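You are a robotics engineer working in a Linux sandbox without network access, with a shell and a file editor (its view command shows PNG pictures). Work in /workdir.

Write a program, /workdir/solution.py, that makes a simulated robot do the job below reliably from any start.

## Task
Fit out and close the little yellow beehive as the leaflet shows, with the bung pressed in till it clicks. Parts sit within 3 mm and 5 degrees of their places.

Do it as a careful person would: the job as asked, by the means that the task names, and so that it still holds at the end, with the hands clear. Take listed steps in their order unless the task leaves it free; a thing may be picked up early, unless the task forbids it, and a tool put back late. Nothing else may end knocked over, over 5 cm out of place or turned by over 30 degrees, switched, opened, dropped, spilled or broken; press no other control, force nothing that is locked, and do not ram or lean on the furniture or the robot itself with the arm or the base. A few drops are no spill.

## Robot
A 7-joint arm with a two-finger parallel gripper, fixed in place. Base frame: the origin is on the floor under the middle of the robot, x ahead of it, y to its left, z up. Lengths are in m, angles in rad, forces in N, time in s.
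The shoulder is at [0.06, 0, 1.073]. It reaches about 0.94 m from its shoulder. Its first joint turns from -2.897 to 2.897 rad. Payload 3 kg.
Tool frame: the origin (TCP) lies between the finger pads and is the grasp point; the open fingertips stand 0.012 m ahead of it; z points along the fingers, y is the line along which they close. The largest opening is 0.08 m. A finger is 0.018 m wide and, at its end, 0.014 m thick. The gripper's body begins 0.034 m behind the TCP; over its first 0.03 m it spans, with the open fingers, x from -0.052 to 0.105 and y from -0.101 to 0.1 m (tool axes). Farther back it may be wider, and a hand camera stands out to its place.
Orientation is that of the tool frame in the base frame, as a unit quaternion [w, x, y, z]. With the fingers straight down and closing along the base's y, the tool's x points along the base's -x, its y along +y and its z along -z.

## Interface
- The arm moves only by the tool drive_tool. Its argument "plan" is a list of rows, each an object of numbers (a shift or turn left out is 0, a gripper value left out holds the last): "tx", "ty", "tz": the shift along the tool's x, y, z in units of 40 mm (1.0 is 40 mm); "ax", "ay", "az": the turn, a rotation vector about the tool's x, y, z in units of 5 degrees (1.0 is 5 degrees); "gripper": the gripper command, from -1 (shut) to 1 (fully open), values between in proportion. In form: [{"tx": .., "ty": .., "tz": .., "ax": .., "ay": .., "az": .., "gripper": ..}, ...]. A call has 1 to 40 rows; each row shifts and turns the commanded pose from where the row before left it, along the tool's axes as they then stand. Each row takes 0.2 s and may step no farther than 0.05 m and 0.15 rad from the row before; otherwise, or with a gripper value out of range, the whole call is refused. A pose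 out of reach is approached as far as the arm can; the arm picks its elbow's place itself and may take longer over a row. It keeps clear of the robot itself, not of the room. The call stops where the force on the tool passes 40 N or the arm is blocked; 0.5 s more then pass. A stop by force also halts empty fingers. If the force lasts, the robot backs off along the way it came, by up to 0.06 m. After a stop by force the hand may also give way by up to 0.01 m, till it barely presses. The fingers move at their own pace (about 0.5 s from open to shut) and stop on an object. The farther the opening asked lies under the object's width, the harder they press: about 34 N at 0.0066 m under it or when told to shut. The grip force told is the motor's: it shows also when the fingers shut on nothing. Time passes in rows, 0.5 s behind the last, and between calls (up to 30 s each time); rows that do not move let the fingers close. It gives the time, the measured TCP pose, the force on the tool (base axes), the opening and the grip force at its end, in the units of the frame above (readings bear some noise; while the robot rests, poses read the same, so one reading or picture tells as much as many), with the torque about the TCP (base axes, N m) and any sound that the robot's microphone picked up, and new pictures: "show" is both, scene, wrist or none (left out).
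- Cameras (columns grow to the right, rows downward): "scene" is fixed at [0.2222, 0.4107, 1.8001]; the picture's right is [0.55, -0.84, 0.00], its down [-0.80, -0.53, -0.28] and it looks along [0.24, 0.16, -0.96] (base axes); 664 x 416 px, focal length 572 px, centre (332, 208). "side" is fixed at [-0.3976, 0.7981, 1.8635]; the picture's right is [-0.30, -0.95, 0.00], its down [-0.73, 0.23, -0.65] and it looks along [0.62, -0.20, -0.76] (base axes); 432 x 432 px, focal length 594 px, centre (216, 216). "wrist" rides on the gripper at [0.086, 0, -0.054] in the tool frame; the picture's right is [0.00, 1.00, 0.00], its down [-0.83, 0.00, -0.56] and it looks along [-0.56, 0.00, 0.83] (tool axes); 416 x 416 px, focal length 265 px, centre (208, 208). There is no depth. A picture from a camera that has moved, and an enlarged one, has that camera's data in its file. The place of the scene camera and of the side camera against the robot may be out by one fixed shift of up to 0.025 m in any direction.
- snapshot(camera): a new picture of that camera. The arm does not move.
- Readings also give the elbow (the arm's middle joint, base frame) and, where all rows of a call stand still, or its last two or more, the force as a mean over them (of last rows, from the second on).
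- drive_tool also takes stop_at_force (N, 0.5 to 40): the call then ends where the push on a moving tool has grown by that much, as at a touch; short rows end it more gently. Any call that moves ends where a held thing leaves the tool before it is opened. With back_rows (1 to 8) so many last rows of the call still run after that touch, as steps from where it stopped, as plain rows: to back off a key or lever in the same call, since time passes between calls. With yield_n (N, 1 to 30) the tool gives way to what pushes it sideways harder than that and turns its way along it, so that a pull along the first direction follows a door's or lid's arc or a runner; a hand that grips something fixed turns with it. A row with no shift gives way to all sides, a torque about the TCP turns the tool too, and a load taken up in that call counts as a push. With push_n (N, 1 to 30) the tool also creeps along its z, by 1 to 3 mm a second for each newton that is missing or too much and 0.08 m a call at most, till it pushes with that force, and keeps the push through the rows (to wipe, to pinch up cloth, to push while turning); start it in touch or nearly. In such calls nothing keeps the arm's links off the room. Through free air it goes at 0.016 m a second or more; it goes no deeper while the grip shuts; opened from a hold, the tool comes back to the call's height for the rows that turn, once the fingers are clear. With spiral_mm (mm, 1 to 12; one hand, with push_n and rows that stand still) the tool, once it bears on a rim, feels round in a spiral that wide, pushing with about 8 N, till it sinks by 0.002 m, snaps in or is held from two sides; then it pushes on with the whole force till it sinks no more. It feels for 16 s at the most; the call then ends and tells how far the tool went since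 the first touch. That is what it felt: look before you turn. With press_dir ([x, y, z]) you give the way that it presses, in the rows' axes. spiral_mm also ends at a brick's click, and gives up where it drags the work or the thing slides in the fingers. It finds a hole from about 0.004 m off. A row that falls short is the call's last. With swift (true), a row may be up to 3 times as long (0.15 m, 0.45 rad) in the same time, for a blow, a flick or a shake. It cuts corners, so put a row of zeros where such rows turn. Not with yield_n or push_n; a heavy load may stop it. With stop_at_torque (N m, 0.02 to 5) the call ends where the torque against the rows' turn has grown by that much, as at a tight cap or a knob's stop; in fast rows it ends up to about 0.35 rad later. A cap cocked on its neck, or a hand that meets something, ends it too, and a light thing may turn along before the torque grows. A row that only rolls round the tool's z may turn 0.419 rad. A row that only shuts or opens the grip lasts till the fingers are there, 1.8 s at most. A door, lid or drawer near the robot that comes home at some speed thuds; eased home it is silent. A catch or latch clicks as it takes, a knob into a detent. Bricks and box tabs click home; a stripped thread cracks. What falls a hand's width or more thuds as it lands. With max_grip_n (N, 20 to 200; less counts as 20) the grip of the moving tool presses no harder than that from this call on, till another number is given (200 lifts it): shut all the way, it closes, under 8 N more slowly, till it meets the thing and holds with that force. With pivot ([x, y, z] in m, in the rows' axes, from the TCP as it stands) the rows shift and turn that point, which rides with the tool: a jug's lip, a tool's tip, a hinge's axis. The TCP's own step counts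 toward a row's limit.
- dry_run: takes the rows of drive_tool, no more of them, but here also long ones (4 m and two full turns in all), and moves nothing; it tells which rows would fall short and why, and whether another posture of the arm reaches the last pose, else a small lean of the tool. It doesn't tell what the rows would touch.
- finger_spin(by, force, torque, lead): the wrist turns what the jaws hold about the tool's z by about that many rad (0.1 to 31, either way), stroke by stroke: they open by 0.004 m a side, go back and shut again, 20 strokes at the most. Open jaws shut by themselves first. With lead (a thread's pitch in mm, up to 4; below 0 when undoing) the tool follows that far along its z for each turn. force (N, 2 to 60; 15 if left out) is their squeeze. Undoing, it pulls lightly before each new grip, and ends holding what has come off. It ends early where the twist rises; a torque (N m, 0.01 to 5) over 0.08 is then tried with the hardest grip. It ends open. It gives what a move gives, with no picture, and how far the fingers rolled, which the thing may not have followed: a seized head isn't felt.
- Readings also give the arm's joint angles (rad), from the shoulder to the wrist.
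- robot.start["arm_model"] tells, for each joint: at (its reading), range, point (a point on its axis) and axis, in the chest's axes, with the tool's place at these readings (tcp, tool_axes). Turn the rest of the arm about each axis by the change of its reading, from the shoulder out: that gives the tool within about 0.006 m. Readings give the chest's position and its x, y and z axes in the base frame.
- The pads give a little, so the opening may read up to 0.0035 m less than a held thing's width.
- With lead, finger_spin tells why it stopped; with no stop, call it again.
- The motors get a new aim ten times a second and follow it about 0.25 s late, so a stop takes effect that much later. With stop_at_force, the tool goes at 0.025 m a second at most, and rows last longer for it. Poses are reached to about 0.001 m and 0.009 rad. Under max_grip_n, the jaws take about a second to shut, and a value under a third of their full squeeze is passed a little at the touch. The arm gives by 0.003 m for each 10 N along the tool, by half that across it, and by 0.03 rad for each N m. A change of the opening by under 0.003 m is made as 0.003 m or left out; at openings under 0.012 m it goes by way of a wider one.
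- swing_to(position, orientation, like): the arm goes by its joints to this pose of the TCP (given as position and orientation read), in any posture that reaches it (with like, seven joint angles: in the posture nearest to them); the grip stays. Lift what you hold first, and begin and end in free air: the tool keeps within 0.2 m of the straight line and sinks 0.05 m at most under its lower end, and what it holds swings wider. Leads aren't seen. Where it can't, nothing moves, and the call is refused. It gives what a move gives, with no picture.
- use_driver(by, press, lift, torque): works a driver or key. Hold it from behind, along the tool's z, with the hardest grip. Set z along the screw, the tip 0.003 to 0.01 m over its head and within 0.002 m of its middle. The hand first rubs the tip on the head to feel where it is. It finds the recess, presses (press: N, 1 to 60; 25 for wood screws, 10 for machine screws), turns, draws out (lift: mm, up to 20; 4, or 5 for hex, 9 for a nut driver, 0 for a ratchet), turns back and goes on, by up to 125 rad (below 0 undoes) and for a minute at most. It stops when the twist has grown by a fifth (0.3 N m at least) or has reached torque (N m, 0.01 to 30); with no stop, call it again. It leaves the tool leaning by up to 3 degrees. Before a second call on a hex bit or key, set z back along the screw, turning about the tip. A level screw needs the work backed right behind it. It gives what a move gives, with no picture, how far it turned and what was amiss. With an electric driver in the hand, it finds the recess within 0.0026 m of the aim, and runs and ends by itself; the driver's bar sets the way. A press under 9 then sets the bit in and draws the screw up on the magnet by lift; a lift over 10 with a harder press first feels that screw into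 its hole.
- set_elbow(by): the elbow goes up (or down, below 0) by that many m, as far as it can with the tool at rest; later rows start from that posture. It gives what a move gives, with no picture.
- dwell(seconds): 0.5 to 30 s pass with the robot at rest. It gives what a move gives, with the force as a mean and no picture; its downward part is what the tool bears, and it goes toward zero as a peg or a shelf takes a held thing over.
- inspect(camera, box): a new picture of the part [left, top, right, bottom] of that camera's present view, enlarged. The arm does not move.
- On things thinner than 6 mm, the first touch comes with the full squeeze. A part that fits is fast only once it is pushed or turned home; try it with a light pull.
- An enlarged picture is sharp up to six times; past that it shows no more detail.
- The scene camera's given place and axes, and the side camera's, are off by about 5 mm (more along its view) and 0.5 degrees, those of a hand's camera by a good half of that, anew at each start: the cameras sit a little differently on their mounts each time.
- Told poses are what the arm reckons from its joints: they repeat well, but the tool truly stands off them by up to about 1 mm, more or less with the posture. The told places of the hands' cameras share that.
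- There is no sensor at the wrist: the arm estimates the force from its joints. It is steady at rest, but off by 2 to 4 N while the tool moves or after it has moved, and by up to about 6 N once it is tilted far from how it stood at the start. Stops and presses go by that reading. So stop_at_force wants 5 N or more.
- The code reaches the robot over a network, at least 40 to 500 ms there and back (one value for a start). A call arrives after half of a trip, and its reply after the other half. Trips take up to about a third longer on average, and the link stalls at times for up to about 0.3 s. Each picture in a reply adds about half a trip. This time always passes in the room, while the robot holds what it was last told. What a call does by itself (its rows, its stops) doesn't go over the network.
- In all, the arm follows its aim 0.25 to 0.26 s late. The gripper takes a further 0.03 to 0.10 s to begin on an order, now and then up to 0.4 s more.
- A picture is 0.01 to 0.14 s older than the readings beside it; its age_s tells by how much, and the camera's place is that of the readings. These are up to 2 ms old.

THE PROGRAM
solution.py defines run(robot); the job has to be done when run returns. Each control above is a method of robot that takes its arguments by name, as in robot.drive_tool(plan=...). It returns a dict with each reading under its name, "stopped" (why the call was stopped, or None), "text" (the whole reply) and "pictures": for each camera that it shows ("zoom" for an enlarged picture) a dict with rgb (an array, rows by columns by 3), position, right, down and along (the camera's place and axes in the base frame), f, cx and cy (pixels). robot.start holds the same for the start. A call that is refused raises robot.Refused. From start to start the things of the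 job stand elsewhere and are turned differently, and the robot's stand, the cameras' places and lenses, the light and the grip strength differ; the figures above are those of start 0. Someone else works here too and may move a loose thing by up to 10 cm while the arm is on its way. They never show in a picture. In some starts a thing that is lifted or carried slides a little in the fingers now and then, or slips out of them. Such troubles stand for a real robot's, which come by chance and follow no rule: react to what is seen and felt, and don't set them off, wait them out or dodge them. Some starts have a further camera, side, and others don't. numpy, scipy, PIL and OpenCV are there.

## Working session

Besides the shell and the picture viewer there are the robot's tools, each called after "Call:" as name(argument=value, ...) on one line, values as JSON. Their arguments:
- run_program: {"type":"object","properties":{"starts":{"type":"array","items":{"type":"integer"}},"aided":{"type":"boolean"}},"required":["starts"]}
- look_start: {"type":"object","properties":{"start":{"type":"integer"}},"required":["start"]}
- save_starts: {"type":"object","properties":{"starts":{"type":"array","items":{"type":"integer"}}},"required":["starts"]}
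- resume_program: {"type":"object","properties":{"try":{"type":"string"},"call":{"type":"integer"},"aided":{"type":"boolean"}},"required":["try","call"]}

Start 0 reads:
clock: 0.0
position: [0.3995, 0.2754, 1.0597]
orientation: [0.0, 0.0, 1.0, 0.0]
force: [0.0, 0.0, 0.0]
ft_torque: [0.0, 0.0, 0.0]
width: 0.08
gripper_force: 0.1
joint angles: [0.677, -0.319, 0.003, 2.445, 0.002, 1.018, 0.681]
elbow: [0.044, -0.0132, 1.3989]
chest position: [0.0002, -0.0001, 1.073]
chest axes: [[1.0, 0.0, 0.0], [0.0, 1.0, 0.0], [0.0, 0.0, 1.0]]
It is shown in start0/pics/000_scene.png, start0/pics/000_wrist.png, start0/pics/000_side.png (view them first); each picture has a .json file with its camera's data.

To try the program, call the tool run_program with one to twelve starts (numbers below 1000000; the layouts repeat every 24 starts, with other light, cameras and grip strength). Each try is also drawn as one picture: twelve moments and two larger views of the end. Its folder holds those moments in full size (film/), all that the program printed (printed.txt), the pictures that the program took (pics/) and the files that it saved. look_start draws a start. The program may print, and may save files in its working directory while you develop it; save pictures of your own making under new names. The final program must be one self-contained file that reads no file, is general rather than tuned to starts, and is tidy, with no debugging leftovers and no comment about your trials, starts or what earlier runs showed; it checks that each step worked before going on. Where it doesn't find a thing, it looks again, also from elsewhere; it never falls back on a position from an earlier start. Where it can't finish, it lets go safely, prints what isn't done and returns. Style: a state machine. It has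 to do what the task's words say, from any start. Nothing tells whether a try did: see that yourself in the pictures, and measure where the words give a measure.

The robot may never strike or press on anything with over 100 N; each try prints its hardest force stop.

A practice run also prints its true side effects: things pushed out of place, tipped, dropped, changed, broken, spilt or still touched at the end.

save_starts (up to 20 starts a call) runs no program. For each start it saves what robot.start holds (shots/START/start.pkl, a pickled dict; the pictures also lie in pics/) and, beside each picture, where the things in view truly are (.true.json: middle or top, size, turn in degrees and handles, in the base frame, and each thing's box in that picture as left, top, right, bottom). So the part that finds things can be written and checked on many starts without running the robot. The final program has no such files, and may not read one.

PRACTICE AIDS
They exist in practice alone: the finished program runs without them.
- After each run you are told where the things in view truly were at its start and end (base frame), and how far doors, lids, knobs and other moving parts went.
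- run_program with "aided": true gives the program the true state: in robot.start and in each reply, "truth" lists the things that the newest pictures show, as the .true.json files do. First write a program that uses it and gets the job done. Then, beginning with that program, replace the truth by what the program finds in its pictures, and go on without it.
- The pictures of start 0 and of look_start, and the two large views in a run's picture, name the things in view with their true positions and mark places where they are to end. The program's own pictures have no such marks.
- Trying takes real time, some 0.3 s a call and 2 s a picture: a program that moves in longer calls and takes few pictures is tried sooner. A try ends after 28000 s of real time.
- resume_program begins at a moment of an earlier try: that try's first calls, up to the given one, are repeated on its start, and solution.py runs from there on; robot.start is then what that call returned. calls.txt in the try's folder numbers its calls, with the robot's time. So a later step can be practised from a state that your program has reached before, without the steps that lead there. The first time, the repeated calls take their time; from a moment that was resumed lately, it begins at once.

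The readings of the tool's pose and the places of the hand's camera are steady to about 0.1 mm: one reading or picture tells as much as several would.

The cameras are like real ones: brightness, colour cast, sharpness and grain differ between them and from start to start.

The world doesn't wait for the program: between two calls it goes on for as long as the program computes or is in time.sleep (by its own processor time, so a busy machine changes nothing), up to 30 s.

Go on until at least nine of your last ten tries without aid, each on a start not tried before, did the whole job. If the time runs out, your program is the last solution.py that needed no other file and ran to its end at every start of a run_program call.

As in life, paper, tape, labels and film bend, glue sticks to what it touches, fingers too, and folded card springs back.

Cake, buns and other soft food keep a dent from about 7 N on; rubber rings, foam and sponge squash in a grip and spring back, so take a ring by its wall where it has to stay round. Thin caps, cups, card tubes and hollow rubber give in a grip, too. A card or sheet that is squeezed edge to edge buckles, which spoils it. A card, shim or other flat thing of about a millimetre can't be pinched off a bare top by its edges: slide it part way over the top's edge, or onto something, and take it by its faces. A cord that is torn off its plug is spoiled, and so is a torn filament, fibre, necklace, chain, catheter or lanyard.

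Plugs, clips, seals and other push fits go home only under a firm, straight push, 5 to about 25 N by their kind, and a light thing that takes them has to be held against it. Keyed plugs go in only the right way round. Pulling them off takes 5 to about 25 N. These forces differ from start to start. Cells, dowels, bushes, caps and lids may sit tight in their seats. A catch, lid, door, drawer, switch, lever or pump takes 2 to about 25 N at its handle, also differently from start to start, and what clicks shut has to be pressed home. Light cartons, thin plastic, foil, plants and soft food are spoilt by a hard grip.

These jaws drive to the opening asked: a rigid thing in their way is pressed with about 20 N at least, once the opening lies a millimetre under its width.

```bash
cd /workdir; ls -laR . | head -50; for f in start0/pics/*.json; do echo $f; cat $f; echo; done; nproc; free -g; python3 -c "import numpy, scipy, cv2, PIL; print(numpy.__version__, scipy.__version__, cv2.__version__, PIL.__version__)"
```

```text
.:
total 16
drwxr-xr-x  4 agent agent 4096 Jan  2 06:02 .
drwxr-xr-x 22 root  root  4096 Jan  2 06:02 ..
drwxr-xr-x  2 agent agent 4096 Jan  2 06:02 pics
drwxr-xr-x  3 agent agent 4096 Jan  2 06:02 start0

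./pics:
total 8
drwxr-xr-x 2 agent agent 4096 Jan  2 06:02 .
drwxr-xr-x 4 agent agent 4096 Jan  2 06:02 ..

./start0:
total 12
drwxr-xr-x 3 agent agent 4096 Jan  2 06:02 .
drwxr-xr-x 4 agent agent 4096 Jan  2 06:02 ..
drwxr-xr-x 2 agent agent 4096 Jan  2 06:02 pics

./start0/pics:
total 1036
drwxr-xr-x 2 agent agent   4096 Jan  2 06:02 .
drwxr-xr-x 3 agent agent   4096 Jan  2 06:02 ..
-rw-r--r-- 1 agent agent    198 Jan  1  1970 000_scene.json
-rw-r--r-- 1 agent agent 465174 Jan  1  1970 000_scene.png
-rw-r--r-- 1 agent agent    198 Jan  1  1970 000_side.json
-rw-r--r-- 1 agent agent 319922 Jan  1  1970 000_side.png
-rw-r--r-- 1 agent agent    196 Jan  1  1970 000_wrist.json
-rw-r--r-- 1 agent agent 247986 Jan  1  1970 000_wrist.png
start0/pics/000_scene.json
{"position": [0.2222, 0.4107, 1.8001], "right": [0.5477, -0.8367, 0.0], "down": [-0.8022, -0.5251, -0.2842], "along": [0.2378, 0.1557, -0.9588], "f": 571.5, "cx": 332.0, "cy": 208.0, "age_s": 0.086}
start0/pics/000_side.json
{"position": [-0.3976, 0.7981, 1.8635], "right": [-0.303, -0.953, 0.0], "down": [-0.7279, 0.2314, -0.6454], "along": [0.6151, -0.1956, -0.7638], "f": 593.5, "cx": 216.0, "cy": 216.0, "age_s": 0.078}
start0/pics/000_wrist.json
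{"position": [0.3121, 0.2758, 1.1145], "right": [0.0005, 1.0, 0.0002], "down": [0.8279, -0.0005, 0.5609], "along": [0.5609, -0.0001, -0.8279], "f": 265.1, "cx": 208.0, "cy": 208.0, "age_s": 0.089}
2
               total        used        free      shared  buff/cache   available
Mem:               3           0           3           0           0           3
Swap:              0           0           0
2.3.5 1.16.1 4.12.0 12.3.0
```

View /workdir/start0/pics/000_scene.png

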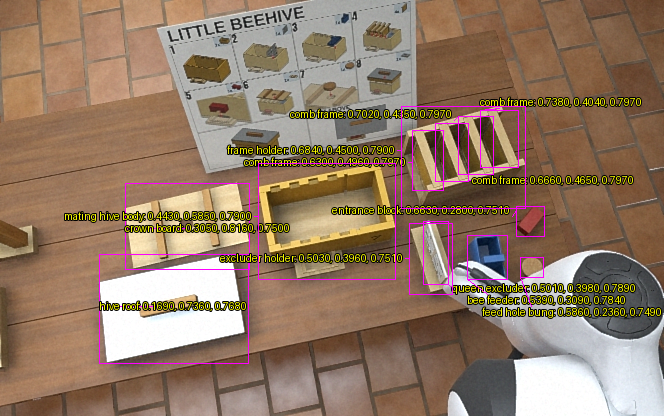

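View /workdir/start0/pics/000_wrist.png

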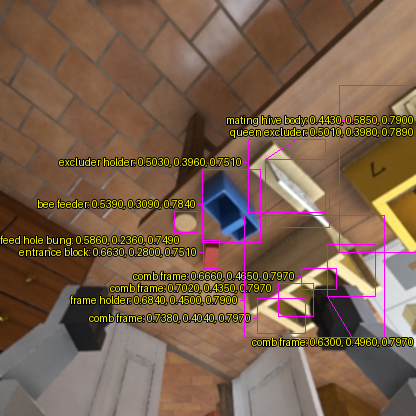

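View /workdir/start0/pics/000_side.png

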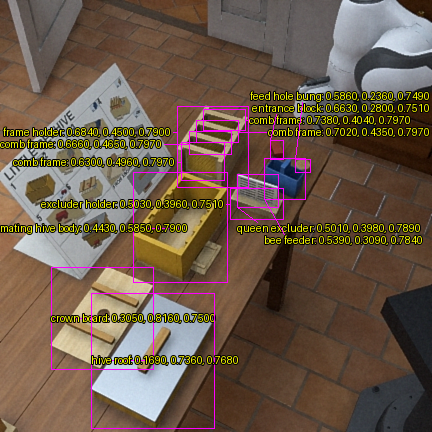

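Call:
save_starts(starts=[0,1,2,3,4,5,6,7,8,9,10,11])

```text
shots/0: start.pkl, pics/000_scene.true.json, pics/000_wrist.true.json, pics/000_side.true.json
shots/1: start.pkl, pics/000_scene.true.json, pics/000_wrist.true.json, pics/000_side.true.json
shots/2: start.pkl, pics/000_scene.true.json, pics/000_wrist.true.json, pics/000_side.true.json
shots/3: start.pkl, pics/000_scene.true.json, pics/000_wrist.true.json, pics/000_side.true.json
shots/4: start.pkl, pics/000_scene.true.json, pics/000_wrist.true.json, pics/000_side.true.json
shots/5: start.pkl, pics/000_scene.true.json, pics/000_wrist.true.json, pics/000_side.true.json
shots/6: start.pkl, pics/000_scene.true.json, pics/000_wrist.true.json, pics/000_side.true.json
shots/7: start.pkl, pics/000_scene.true.json, pics/000_wrist.true.json, pics/000_side.true.json
shots/8: start.pkl, pics/000_scene.true.json, pics/000_wrist.true.json, pics/000_side.true.json
shots/9: start.pkl, pics/000_scene.true.json, pics/000_wrist.true.json, pics/000_side.true.json
shots/10: start.pkl, pics/000_scene.true.json, pics/000_wrist.true.json, pics/000_side.true.json
shots/11: start.pkl, pics/000_scene.true.json, pics/000_wrist.true.json, pics/000_side.true.json
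```

```bash
cd /workdir; cat > solution.py <<'EOF'
import numpy as np
from PIL import Image
def run(robot):
    print({k:v for k,v in robot.start.items() if k!='pictures'})
    boxes=[(150,0,430,180),(160,30,290,110),(280,10,420,90),(175,80,305,160),(295,60,425,140),(200,110,330,190),(300,90,430,170),(250,160,400,285),(395,100,530,205),(400,195,560,300),(90,175,260,370)]
    for i,b in enumerate(boxes):
        r=robot.inspect(camera='scene',box=list(b))
        p=r['pictures']['zoom']
        print(r['text'],p['rgb'].shape,{k:v for k,v in p.items() if k!='rgb'})
EOF
```

```text
(no output)
```

Call:
run_program(starts=[0], aided=true)

```text
start 0: the program ran to its end; ended at 4 s after 11 calls; force stops 0; side effects: none; picture: runs/002_start0/film.png
truly, at the start (base frame, m): comb frame middle [0.63, 0.496, 0.797], turned -40.0 degrees; comb frame middle [0.666, 0.465, 0.797], turned -40.0 degrees; comb frame middle [0.702, 0.435, 0.797], turned -40.0 degrees; comb frame middle [0.738, 0.404, 0.797], turned -40.0 degrees; queen excluder middle [0.501, 0.398, 0.789], turned -42.0 degrees; bee feeder middle [0.539, 0.309, 0.784], turned -51.0 degrees; entrance block middle [0.663, 0.28, 0.751], turned 172.0 degrees; crown board middle [0.305, 0.816, 0.75], turned -43.0 degrees; hive roof middle [0.169, 0.736, 0.768], turned -44.0 degrees; feed hole bung middle [0.586, 0.236, 0.749], turned -123.0 degrees; excluder holder middle [0.503, 0.396, 0.751], turned -42.0 degrees; mating hive body middle [0.443, 0.585, 0.79], turned -45.0 degrees; frame holder middle [0.684, 0.45, 0.79], turned -40.0 degrees
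truly, at the end (base frame, m): comb frame middle [0.63, 0.496, 0.797], turned -40.0 degrees; comb frame middle [0.666, 0.465, 0.797], turned -40.0 degrees; comb frame middle [0.702, 0.435, 0.797], turned -40.0 degrees; comb frame middle [0.738, 0.404, 0.797], turned -40.0 degrees; queen excluder middle [0.501, 0.398, 0.789], turned -42.0 degrees; bee feeder middle [0.539, 0.309, 0.784], turned -51.0 degrees; entrance block middle [0.663, 0.28, 0.751], turned 172.0 degrees; crown board middle [0.305, 0.816, 0.75], turned -43.0 degrees; hive roof middle [0.169, 0.736, 0.768], turned -44.0 degrees; feed hole bung middle [0.586, 0.236, 0.749], turned -123.0 degrees; excluder holder middle [0.503, 0.396, 0.751], turned -42.0 degrees; mating hive body middle [0.443, 0.585, 0.79], turned -45.0 degrees; frame holder middle [0.684, 0.45, 0.79], turned -40.0 degrees
n': array([-0.8022, -0.5251, -0.2842]), 'along': array([ 0.2378,  0.1557, -0.9588]), 'f': 2710.4, 'cx': 246.6, 'cy': 957.4, 'age_s': 0.075}
5.11 times; it has an f, cx and cy of its own (416, 664, 3) {'position': array([0.2222, 0.4107, 1.8001]), 'right': array([ 0.5477, -0.8367,  0.    ]), 'down': array([-0.8022, -0.5251, -0.2842]), 'along': array([ 0.2378,  0.1557, -0.9588]), 'f': 2918.9, 'cx': 801.9, 'cy': 657.5, 'age_s': 0.067}
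5.11 times; it has an f, cx and cy of its own (416, 664, 3) {'position': array([0.2222, 0.4107, 1.8001]), 'right': array([ 0.5477, -0.8367,  0.    ]), 'down': array([-0.8022, -0.5251, -0.2842]), 'along': array([ 0.2378,  0.1557, -0.9588]), 'f': 2918.9, 'cx': 189.0, 'cy': 759.6, 'age_s': 0.092}
5.11 times; it has an f, cx and cy of its own (416, 664, 3) {'position': array([0.2222, 0.4107, 1.8001]), 'right': array([ 0.5477, -0.8367,  0.    ]), 'down': array([-0.8022, -0.5251, -0.2842]), 'along': array([ 0.2378,  0.1557, -0.9588]), 'f': 2918.9, 'cx': 674.2, 'cy': 504.2, 'age_s': 0.073}
5.11 times; it has an f, cx and cy of its own (416, 664, 3) {'position': array([0.2222, 0.4107, 1.8001]), 'right': array([ 0.5477, -0.8367,  0.    ]), 'down': array([-0.8022, -0.5251, -0.2842]), 'along': array([ 0.2378,  0.1557, -0.9588]), 'f': 2918.9, 'cx': 163.4, 'cy': 606.4, 'age_s': 0.075}
3.33 times; it has an f, cx and cy of its own (416, 664, 3) {'position': array([0.2222, 0.4107, 1.8001]), 'right': array([ 0.5477, -0.8367,  0.    ]), 'down': array([-0.8022, -0.5251, -0.2842]), 'along': array([ 0.2378,  0.1557, -0.9588]), 'f': 1901.9, 'cx': 355.3, 'cy': 159.7, 'age_s': 0.066}
3.96 times; it has an f, cx and cy of its own (416, 664, 3) {'position': array([0.2222, 0.4107, 1.8001]), 'right': array([ 0.5477, -0.8367,  0.    ]), 'down': array([-0.8022, -0.5251, -0.2842]), 'along': array([ 0.2378,  0.1557, -0.9588]), 'f': 2264.1, 'cx': -185.0, 'cy': 427.9, 'age_s': 0.081}
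3.96 times; it has an f, cx and cy of its own (416, 664, 3) {'position': array([0.2222, 0.4107, 1.8001]), 'right': array([ 0.5477, -0.8367,  0.    ]), 'down': array([-0.8022, -0.5251, -0.2842]), 'along': array([ 0.2378,  0.1557, -0.9588]), 'f': 2264.1, 'cx': -254.4, 'cy': 51.5, 'age_s': 0.083}
2.13 times; it has an f, cx and cy of its own (416, 664, 3) {'position': array([0.2222, 0.4107, 1.8001]), 'right': array([ 0.5477, -0.8367,  0.    ]), 'down': array([-0.8022, -0.5251, -0.2842]), 'along': array([ 0.2378,  0.1557, -0.9588]), 'f': 1219.1, 'cx': 666.9, 'cy': 70.4, 'age_s': 0.074}
```

```bash
cd /workdir; ls -R runs | head -80; cat runs/002_start0/printed.txt | head -c 7000; echo; cat shots/0/pics/000_scene.true.json; cat runs/002_start0/calls.txt
```

```text
runs:
002_start0

runs/002_start0:
calls.txt
film
film.png
pics
printed.txt
solution.py

runs/002_start0/film:
00_0s.png
01_0s.png
02_0s.png
03_0s.png
04_0s.png
05_0s.png
06_4s.png
07_4s.png
08_4s.png
09_4s.png
10_4s.png
11_4s.png

runs/002_start0/pics:
000_scene.json
000_scene.png
000_side.json
000_side.png
000_wrist.json
000_wrist.png
001_zoom.json
001_zoom.png
002_zoom.json
002_zoom.png
003_zoom.json
003_zoom.png
004_zoom.json
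004_zoom.png
005_zoom.json
005_zoom.png
006_zoom.json
006_zoom.png
007_zoom.json
007_zoom.png
008_zoom.json
008_zoom.png
009_zoom.json
009_zoom.png
010_zoom.json
010_zoom.png
011_zoom.json
011_zoom.png
{'stopped': None, 'text': 'clock: 0.0\nposition: [0.3995, 0.2754, 1.0597]\norientation: [0.0, 0.0, 1.0, 0.0]\nforce: [0.0, 0.0, 0.0]\nft_torque: [0.0, 0.0, 0.0]\nwidth: 0.08\ngripper_force: 0.1\njoint angles: [0.677, -0.319, 0.003, 2.445, 0.002, 1.018, 0.681]\nelbow: [0.044, -0.0132, 1.3989]\nchest position: [0.0002, -0.0001, 1.073]\nchest axes: [[1.0, 0.0, 0.0], [0.0, 1.0, 0.0], [0.0, 0.0, 1.0]]', 'clock': 0.0, 'position': [0.3995, 0.2754, 1.0597], 'orientation': [0.0, 0.0, 1.0, 0.0], 'force': [0.0, 0.0, 0.0], 'ft_torque': [0.0, 0.0, 0.0], 'width': 0.08, 'gripper_force': 0.1, 'joint angles': [0.677, -0.319, 0.003, 2.445, 0.002, 1.018, 0.681], 'elbow': [0.044, -0.0132, 1.3989], 'chest position': [0.0002, -0.0001, 1.073], 'chest axes': [[1.0, 0.0, 0.0], [0.0, 1.0, 0.0], [0.0, 0.0, 1.0]], 'truth': [{'name': 'comb frame', 'centre': [0.63, 0.496, 0.797], 'size': [0.016, 0.11, 0.084], 'yaw': -40.0, 'tilt': 0, 'foot_top_z': [0.755, 0.839]}, {'name': 'comb frame', 'centre': [0.666, 0.465, 0.797], 'size': [0.016, 0.11, 0.084], 'yaw': -40.0, 'tilt': 0, 'foot_top_z': [0.755, 0.839]}, {'name': 'comb frame', 'centre': [0.702, 0.435, 0.797], 'size': [0.016, 0.11, 0.084], 'yaw': -40.0, 'tilt': 0, 'foot_top_z': [0.755, 0.839]}, {'name': 'comb frame', 'centre': [0.738, 0.404, 0.797], 'size': [0.016, 0.11, 0.084], 'yaw': -40.0, 'tilt': 0, 'foot_top_z': [0.755, 0.839]}, {'name': 'queen excluder', 'centre': [0.501, 0.398, 0.789], 'size': [0.004, 0.102, 0.088], 'yaw': -42.0, 'tilt': 3, 'foot_top_z': [0.745, 0.833]}, {'name': 'bee feeder', 'centre': [0.539, 0.309, 0.784], 'size': [0.042, 0.091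, 0.088], 'yaw': -51.0, 'tilt': 0, 'foot_top_z': [0.74, 0.828]}, {'name': 'entrance block', 'centre': [0.663, 0.28, 0.751], 'size': [0.05, 0.024, 0.022], 'yaw': 172.0, 'tilt': 0, 'foot_top_z': [0.74, 0.762]}, {'name': 'crown board', 'centre': [0.305, 0.816, 0.75], 'size': [0.218, 0.12, 0.02], 'yaw': -43.0, 'tilt': 0, 'foot_top_z': [0.74, 0.76]}, {'name': 'hive roof', 'centre': [0.169, 0.736, 0.768], 'size': [0.241, 0.143, 0.057], 'yaw': -44.0, 'tilt': 0, 'foot_top_z': [0.74, 0.797]}, {'name': 'feed hole bung', 'centre': [0.586, 0.236, 0.749], 'size': [0.038, 0.038, 0.018], 'yaw': -123.0, 'tilt': 0, 'foot_top_z': [0.74, 0.757]}, {'name': 'excluder holder', 'centre': [0.503, 0.396, 0.751], 'size': [0.048, 0.12, 0.022], 'yaw': -42.0, 'tilt': 0, 'foot_top_z': [0.74, 0.762]}, {'name': 'mating hive body', 'centre': [0.443, 0.585, 0.79], 'size': [0.218, 0.156, 0.1], 'yaw': -45.0, 'tilt': 0, 'foot_top_z': [0.74, 0.84]}, {'name': 'frame holder', 'centre': [0.684, 0.45, 0.79], 'size': [0.18, 0.12, 0.1], 'yaw': -40.0, 'tilt': 0, 'foot_top_z': [0.74, 0.84]}], 'arm_model': {'at': [0.67771, -0.31887, 0.00384, 2.44433, 0.00157, 1.01683, 0.68068], 'range': [[-2.86234, 2.86234], [-1.72788, 1.72788], [-2.86234, 2.86234], [0.10472, 3.03687], [-2.86234, 2.86234], [-0.57596, 3.12414], [-3.64774, 2.07694]], 'point': [[0.06, 0.0, 0.0], [0.06, 0.0, 0.0], [-0.0172, -0.0621, 0.3001], [0.0437, -0.0127, 0.3259], [0.331, 0.2201, 0.1938], [0.331, 0.2201, 0.1938], [0.3994, 0.2754, 0.0867]], 'axis': [[0.0, 0.0, 1.0], [-0.627, 0.7791, 0.0], [-0.2442, -0.1965, 0.9496], [-0.6299, 0.7767, -0.0012], [0.6606, 0.5349, -0.5267], [-0.6292, 0.7772, 0.0001], [-0.0007, -0.0004, -1.0]], 'slides': [False, False, False, False, False, False, False], 'tcp': [0.3993, 0.2754, -0.0133], 'tool_axes': [[-1.0, 0.0001, 0.0007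], [0.0001, 1.0, -0.0004], [-0.0007, -0.0004, -1.0]]}}
2.31 times; it has an f, cx and cy of its own (416, 664, 3) {'position': array([0.2222, 0.4107, 1.8001]), 'right': array([ 0.5477, -0.8367,  0.    ]), 'down': array([-0.8022, -0.5251, -0.2842]), 'along': array([ 0.2378,  0.1557, -0.9588]), 'f': 1320.7, 'cx': 429.1, 'cy': 480.7, 'age_s': 0.092}
5.11 times; it has an f, cx and cy of its own (416, 664, 3) {'position': array([0.2222, 0.4107, 1.8001]), 'right': array([ 0.5477, -0.8367,  0.    ]), 'down': array([-0.8022, -0.5251, -0.2842]), 'along': array([ 0.2378,  0.1557, -0.9588]), 'f': 2918.9, 'cx': 878.5, 'cy': 912.9, 'age_s': 0.084}
4.74 times; it has an f, cx and cy of its own (416, 664, 3) {'position': array([0.2222, 0.4107, 1.8001]), 'right': array([ 0.5477, -0.8367,  0.    ]), 'down': array([-0.8022, -0.5251, -0.2842]), 'along': array([ 0.2378,  0.1557, -0.9588]), 'f': 2710.4, 'cx': 246.6, 'cy': 957.4, 'age_s': 0.075}
5.11 times; it has an f, cx and cy of its own (416, 664, 3) {'position': array([0.2222, 0.4107, 1.8001]), 'right': array([ 0.5477, -0.8367,  0.    ]), 'down': array([-0.8022, -0.5251, -0.2842]), 'along': array([ 0.2378,  0.1557, -0.9588]), 'f': 2918.9, 'cx': 801.9, 'cy': 657.5, 'age_s': 0.067}
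5.11 times; it has an f, cx and cy of its own (416, 664, 3) {'position': array([0.2222, 0.4107, 1.8001]), 'right': array([ 0.5477, -0.8367,  0.    ]), 'down': array([-0.8022, -0.5251, -0.2842]), 'along': array([ 0.2378,  0.1557, -0.9588]), 'f': 2918.9, 'cx': 189.0, 'cy': 759.6, 'age_s': 0.092}
5.11 times; it has an f, cx and cy of its own (416, 664, 3) {'position': array([0.2222, 0.4107, 1.8001]), 'right': array([ 0.5477, -0.8367,  0.    ]), 'down': array([-0.8022, -0.5251, -0.2842]), 'along': array([ 0.2378,  0.1557, -0.9588]), 'f': 2918.9, 'cx': 674.2, 'cy': 504.2, 'age_s': 0.073}
5.11 times; it has an f, cx and cy of its own (416, 664, 3) {'position': array([0.2222, 0.4107, 1.8001]), 'right': array([ 0.5477, -0.8367,  0.    ]), 'down': array([-0.8022, -0.5251, -0.2842]), 'along': array([ 0.2378,  0.1557, -0.9588]), 'f': 2918.9, 'cx': 163.4, 'cy': 606.4, 'age_s': 0.075}
3.33 times; it has an f, cx and cy of its own (416, 664, 3) {'position': array([0.2222, 0.4107, 1.8001]), 'right': array([ 0.5477, -0.8367,  0.    ]), 'down': array([-0.8022, -0.5251, -0.2842]), 'along': array([ 0.2378,  0.1557, -0.9588]), 'f': 1901.9, 'cx': 355.3, 'cy': 159.7, 'age_s': 0.066}
3.96 times; it has an f, cx and cy of its own (416, 664, 3) {'position': array([0.2222, 0.4107, 1.8001]), 'right': array([ 0.5477, -0.8367,  0.    ]), 'down': array([-0.8022, -0.5251, -0.2842]), 'along': array([ 0.2378,  0.1557, -0.9588]), 'f': 2264.1, 'cx': -185.0, 'cy': 427.9, 'age_s': 0.081}
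3.96 times; it has an f, cx and cy of its own (416, 664, 3) {'position': array([0.2222, 0.4107, 1.8001]), 'right': array([ 0.5477, -0.8367,  0.    ]), 'down': array([-0.8022, -0.5251, -0.2842]), 'along': array([ 0.2378,  0.1557, -0.9588]), 'f': 2264.1, 'cx': -254.4, 'cy': 51.5, 'age_s': 0.083}
2.13 times; it has an f, cx and cy of its own (416, 664, 3) {'position': array([0.2222, 0.4107, 1.8001]), 'right': array([ 0.5477, -0.8367,  0.    ]), 'down': array([-0.8022, -0.5251, -0.2842]), 'along': array([ 0.2378,  0.1557, -0.9588]), 'f': 1219.1, 'cx': 666.9, 'cy': 70.4, 'age_s': 0.074}

{"time_s": 0.0, "things": [{"name": "comb frame", "centre": [0.63, 0.496, 0.797], "size": [0.016, 0.11, 0.084], "yaw": -40.0, "tilt": 0, "foot_top_z": [0.755, 0.839], "box": [412, 130, 443, 190]}, {"name": "comb frame", "centre": [0.666, 0.465, 0.797], "size": [0.016, 0.11, 0.084], "yaw": -40.0, "tilt": 0, "foot_top_z": [0.755, 0.839], "box": [435, 123, 468, 181]}, {"name": "comb frame", "centre": [0.702, 0.435, 0.797], "size": [0.016, 0.11, 0.084], "yaw": -40.0, "tilt": 0, "foot_top_z": [0.755, 0.839], "box": [458, 116, 493, 174]}, {"name": "comb frame", "centre": [0.738, 0.404, 0.797], "size": [0.016, 0.11, 0.084], "yaw": -40.0, "tilt": 0, "foot_top_z": [0.755, 0.839], "box": [480, 110, 518, 167]}, {"name": "queen excluder", "centre": [0.501, 0.398, 0.789], "size": [0.004, 0.102, 0.088], "yaw": -42.0, "tilt": 3, "foot_top_z": [0.745, 0.833], "box": [423, 221, 448, 284]}, {"name": "bee feeder", "centre": [0.539, 0.309, 0.784], "size": [0.042, 0.091, 0.088], "yaw": -51.0, "tilt": 0, "foot_top_z": [0.74, 0.828], "box": [467, 235, 507, 279]}, {"name": "entrance block", "centre": [0.663, 0.28, 0.751], "size": [0.05, 0.024, 0.022], "yaw": 172.0, "tilt": 0, "foot_top_z": [0.74, 0.762], "box": [516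, 206, 544, 236]}, {"name": "crown board", "centre": [0.305, 0.816, 0.75], "size": [0.218, 0.12, 0.02], "yaw": -43.0, "tilt": 0, "foot_top_z": [0.74, 0.76], "box": [125, 183, 249, 269]}, {"name": "hive roof", "centre": [0.169, 0.736, 0.768], "size": [0.241, 0.143, 0.057], "yaw": -44.0, "tilt": 0, "foot_top_z": [0.74, 0.797], "box": [99, 254, 248, 363]}, {"name": "feed hole bung", "centre": [0.586, 0.236, 0.749], "size": [0.038, 0.038, 0.018], "yaw": -123.0, "tilt": 0, "foot_top_z": [0.74, 0.757], "box": [520, 257, 543, 277]}, {"name": "excluder holder", "centre": [0.503, 0.396, 0.751], "size": [0.048, 0.12, 0.022], "yaw": -42.0, "tilt": 0, "foot_top_z": [0.74, 0.762], "box": [409, 223, 452, 294]}, {"name": "mating hive body", "centre": [0.443, 0.585, 0.79], "size": [0.218, 0.156, 0.1], "yaw": -45.0, "tilt": 0, "foot_top_z": [0.74, 0.84], "box": [258, 163, 395, 279]}, {"name": "frame holder", "centre": [0.684, 0.45, 0.79], "size": [0.18, 0.12, 0.1], "yaw": -40.0, "tilt": 0, "foot_top_z": [0.74, 0.84], "box": [401, 106, 525, 208]}]}1 0.1 s inspect
2 0.5 s inspect
3 0.9 s inspect
4 1.2 s inspect
5 1.6 s inspect
6 1.9 s inspect
7 2.3 s inspect
8 2.7 s inspect
9 3.0 s inspect
10 3.4 s inspect
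11 3.7 s inspect
```

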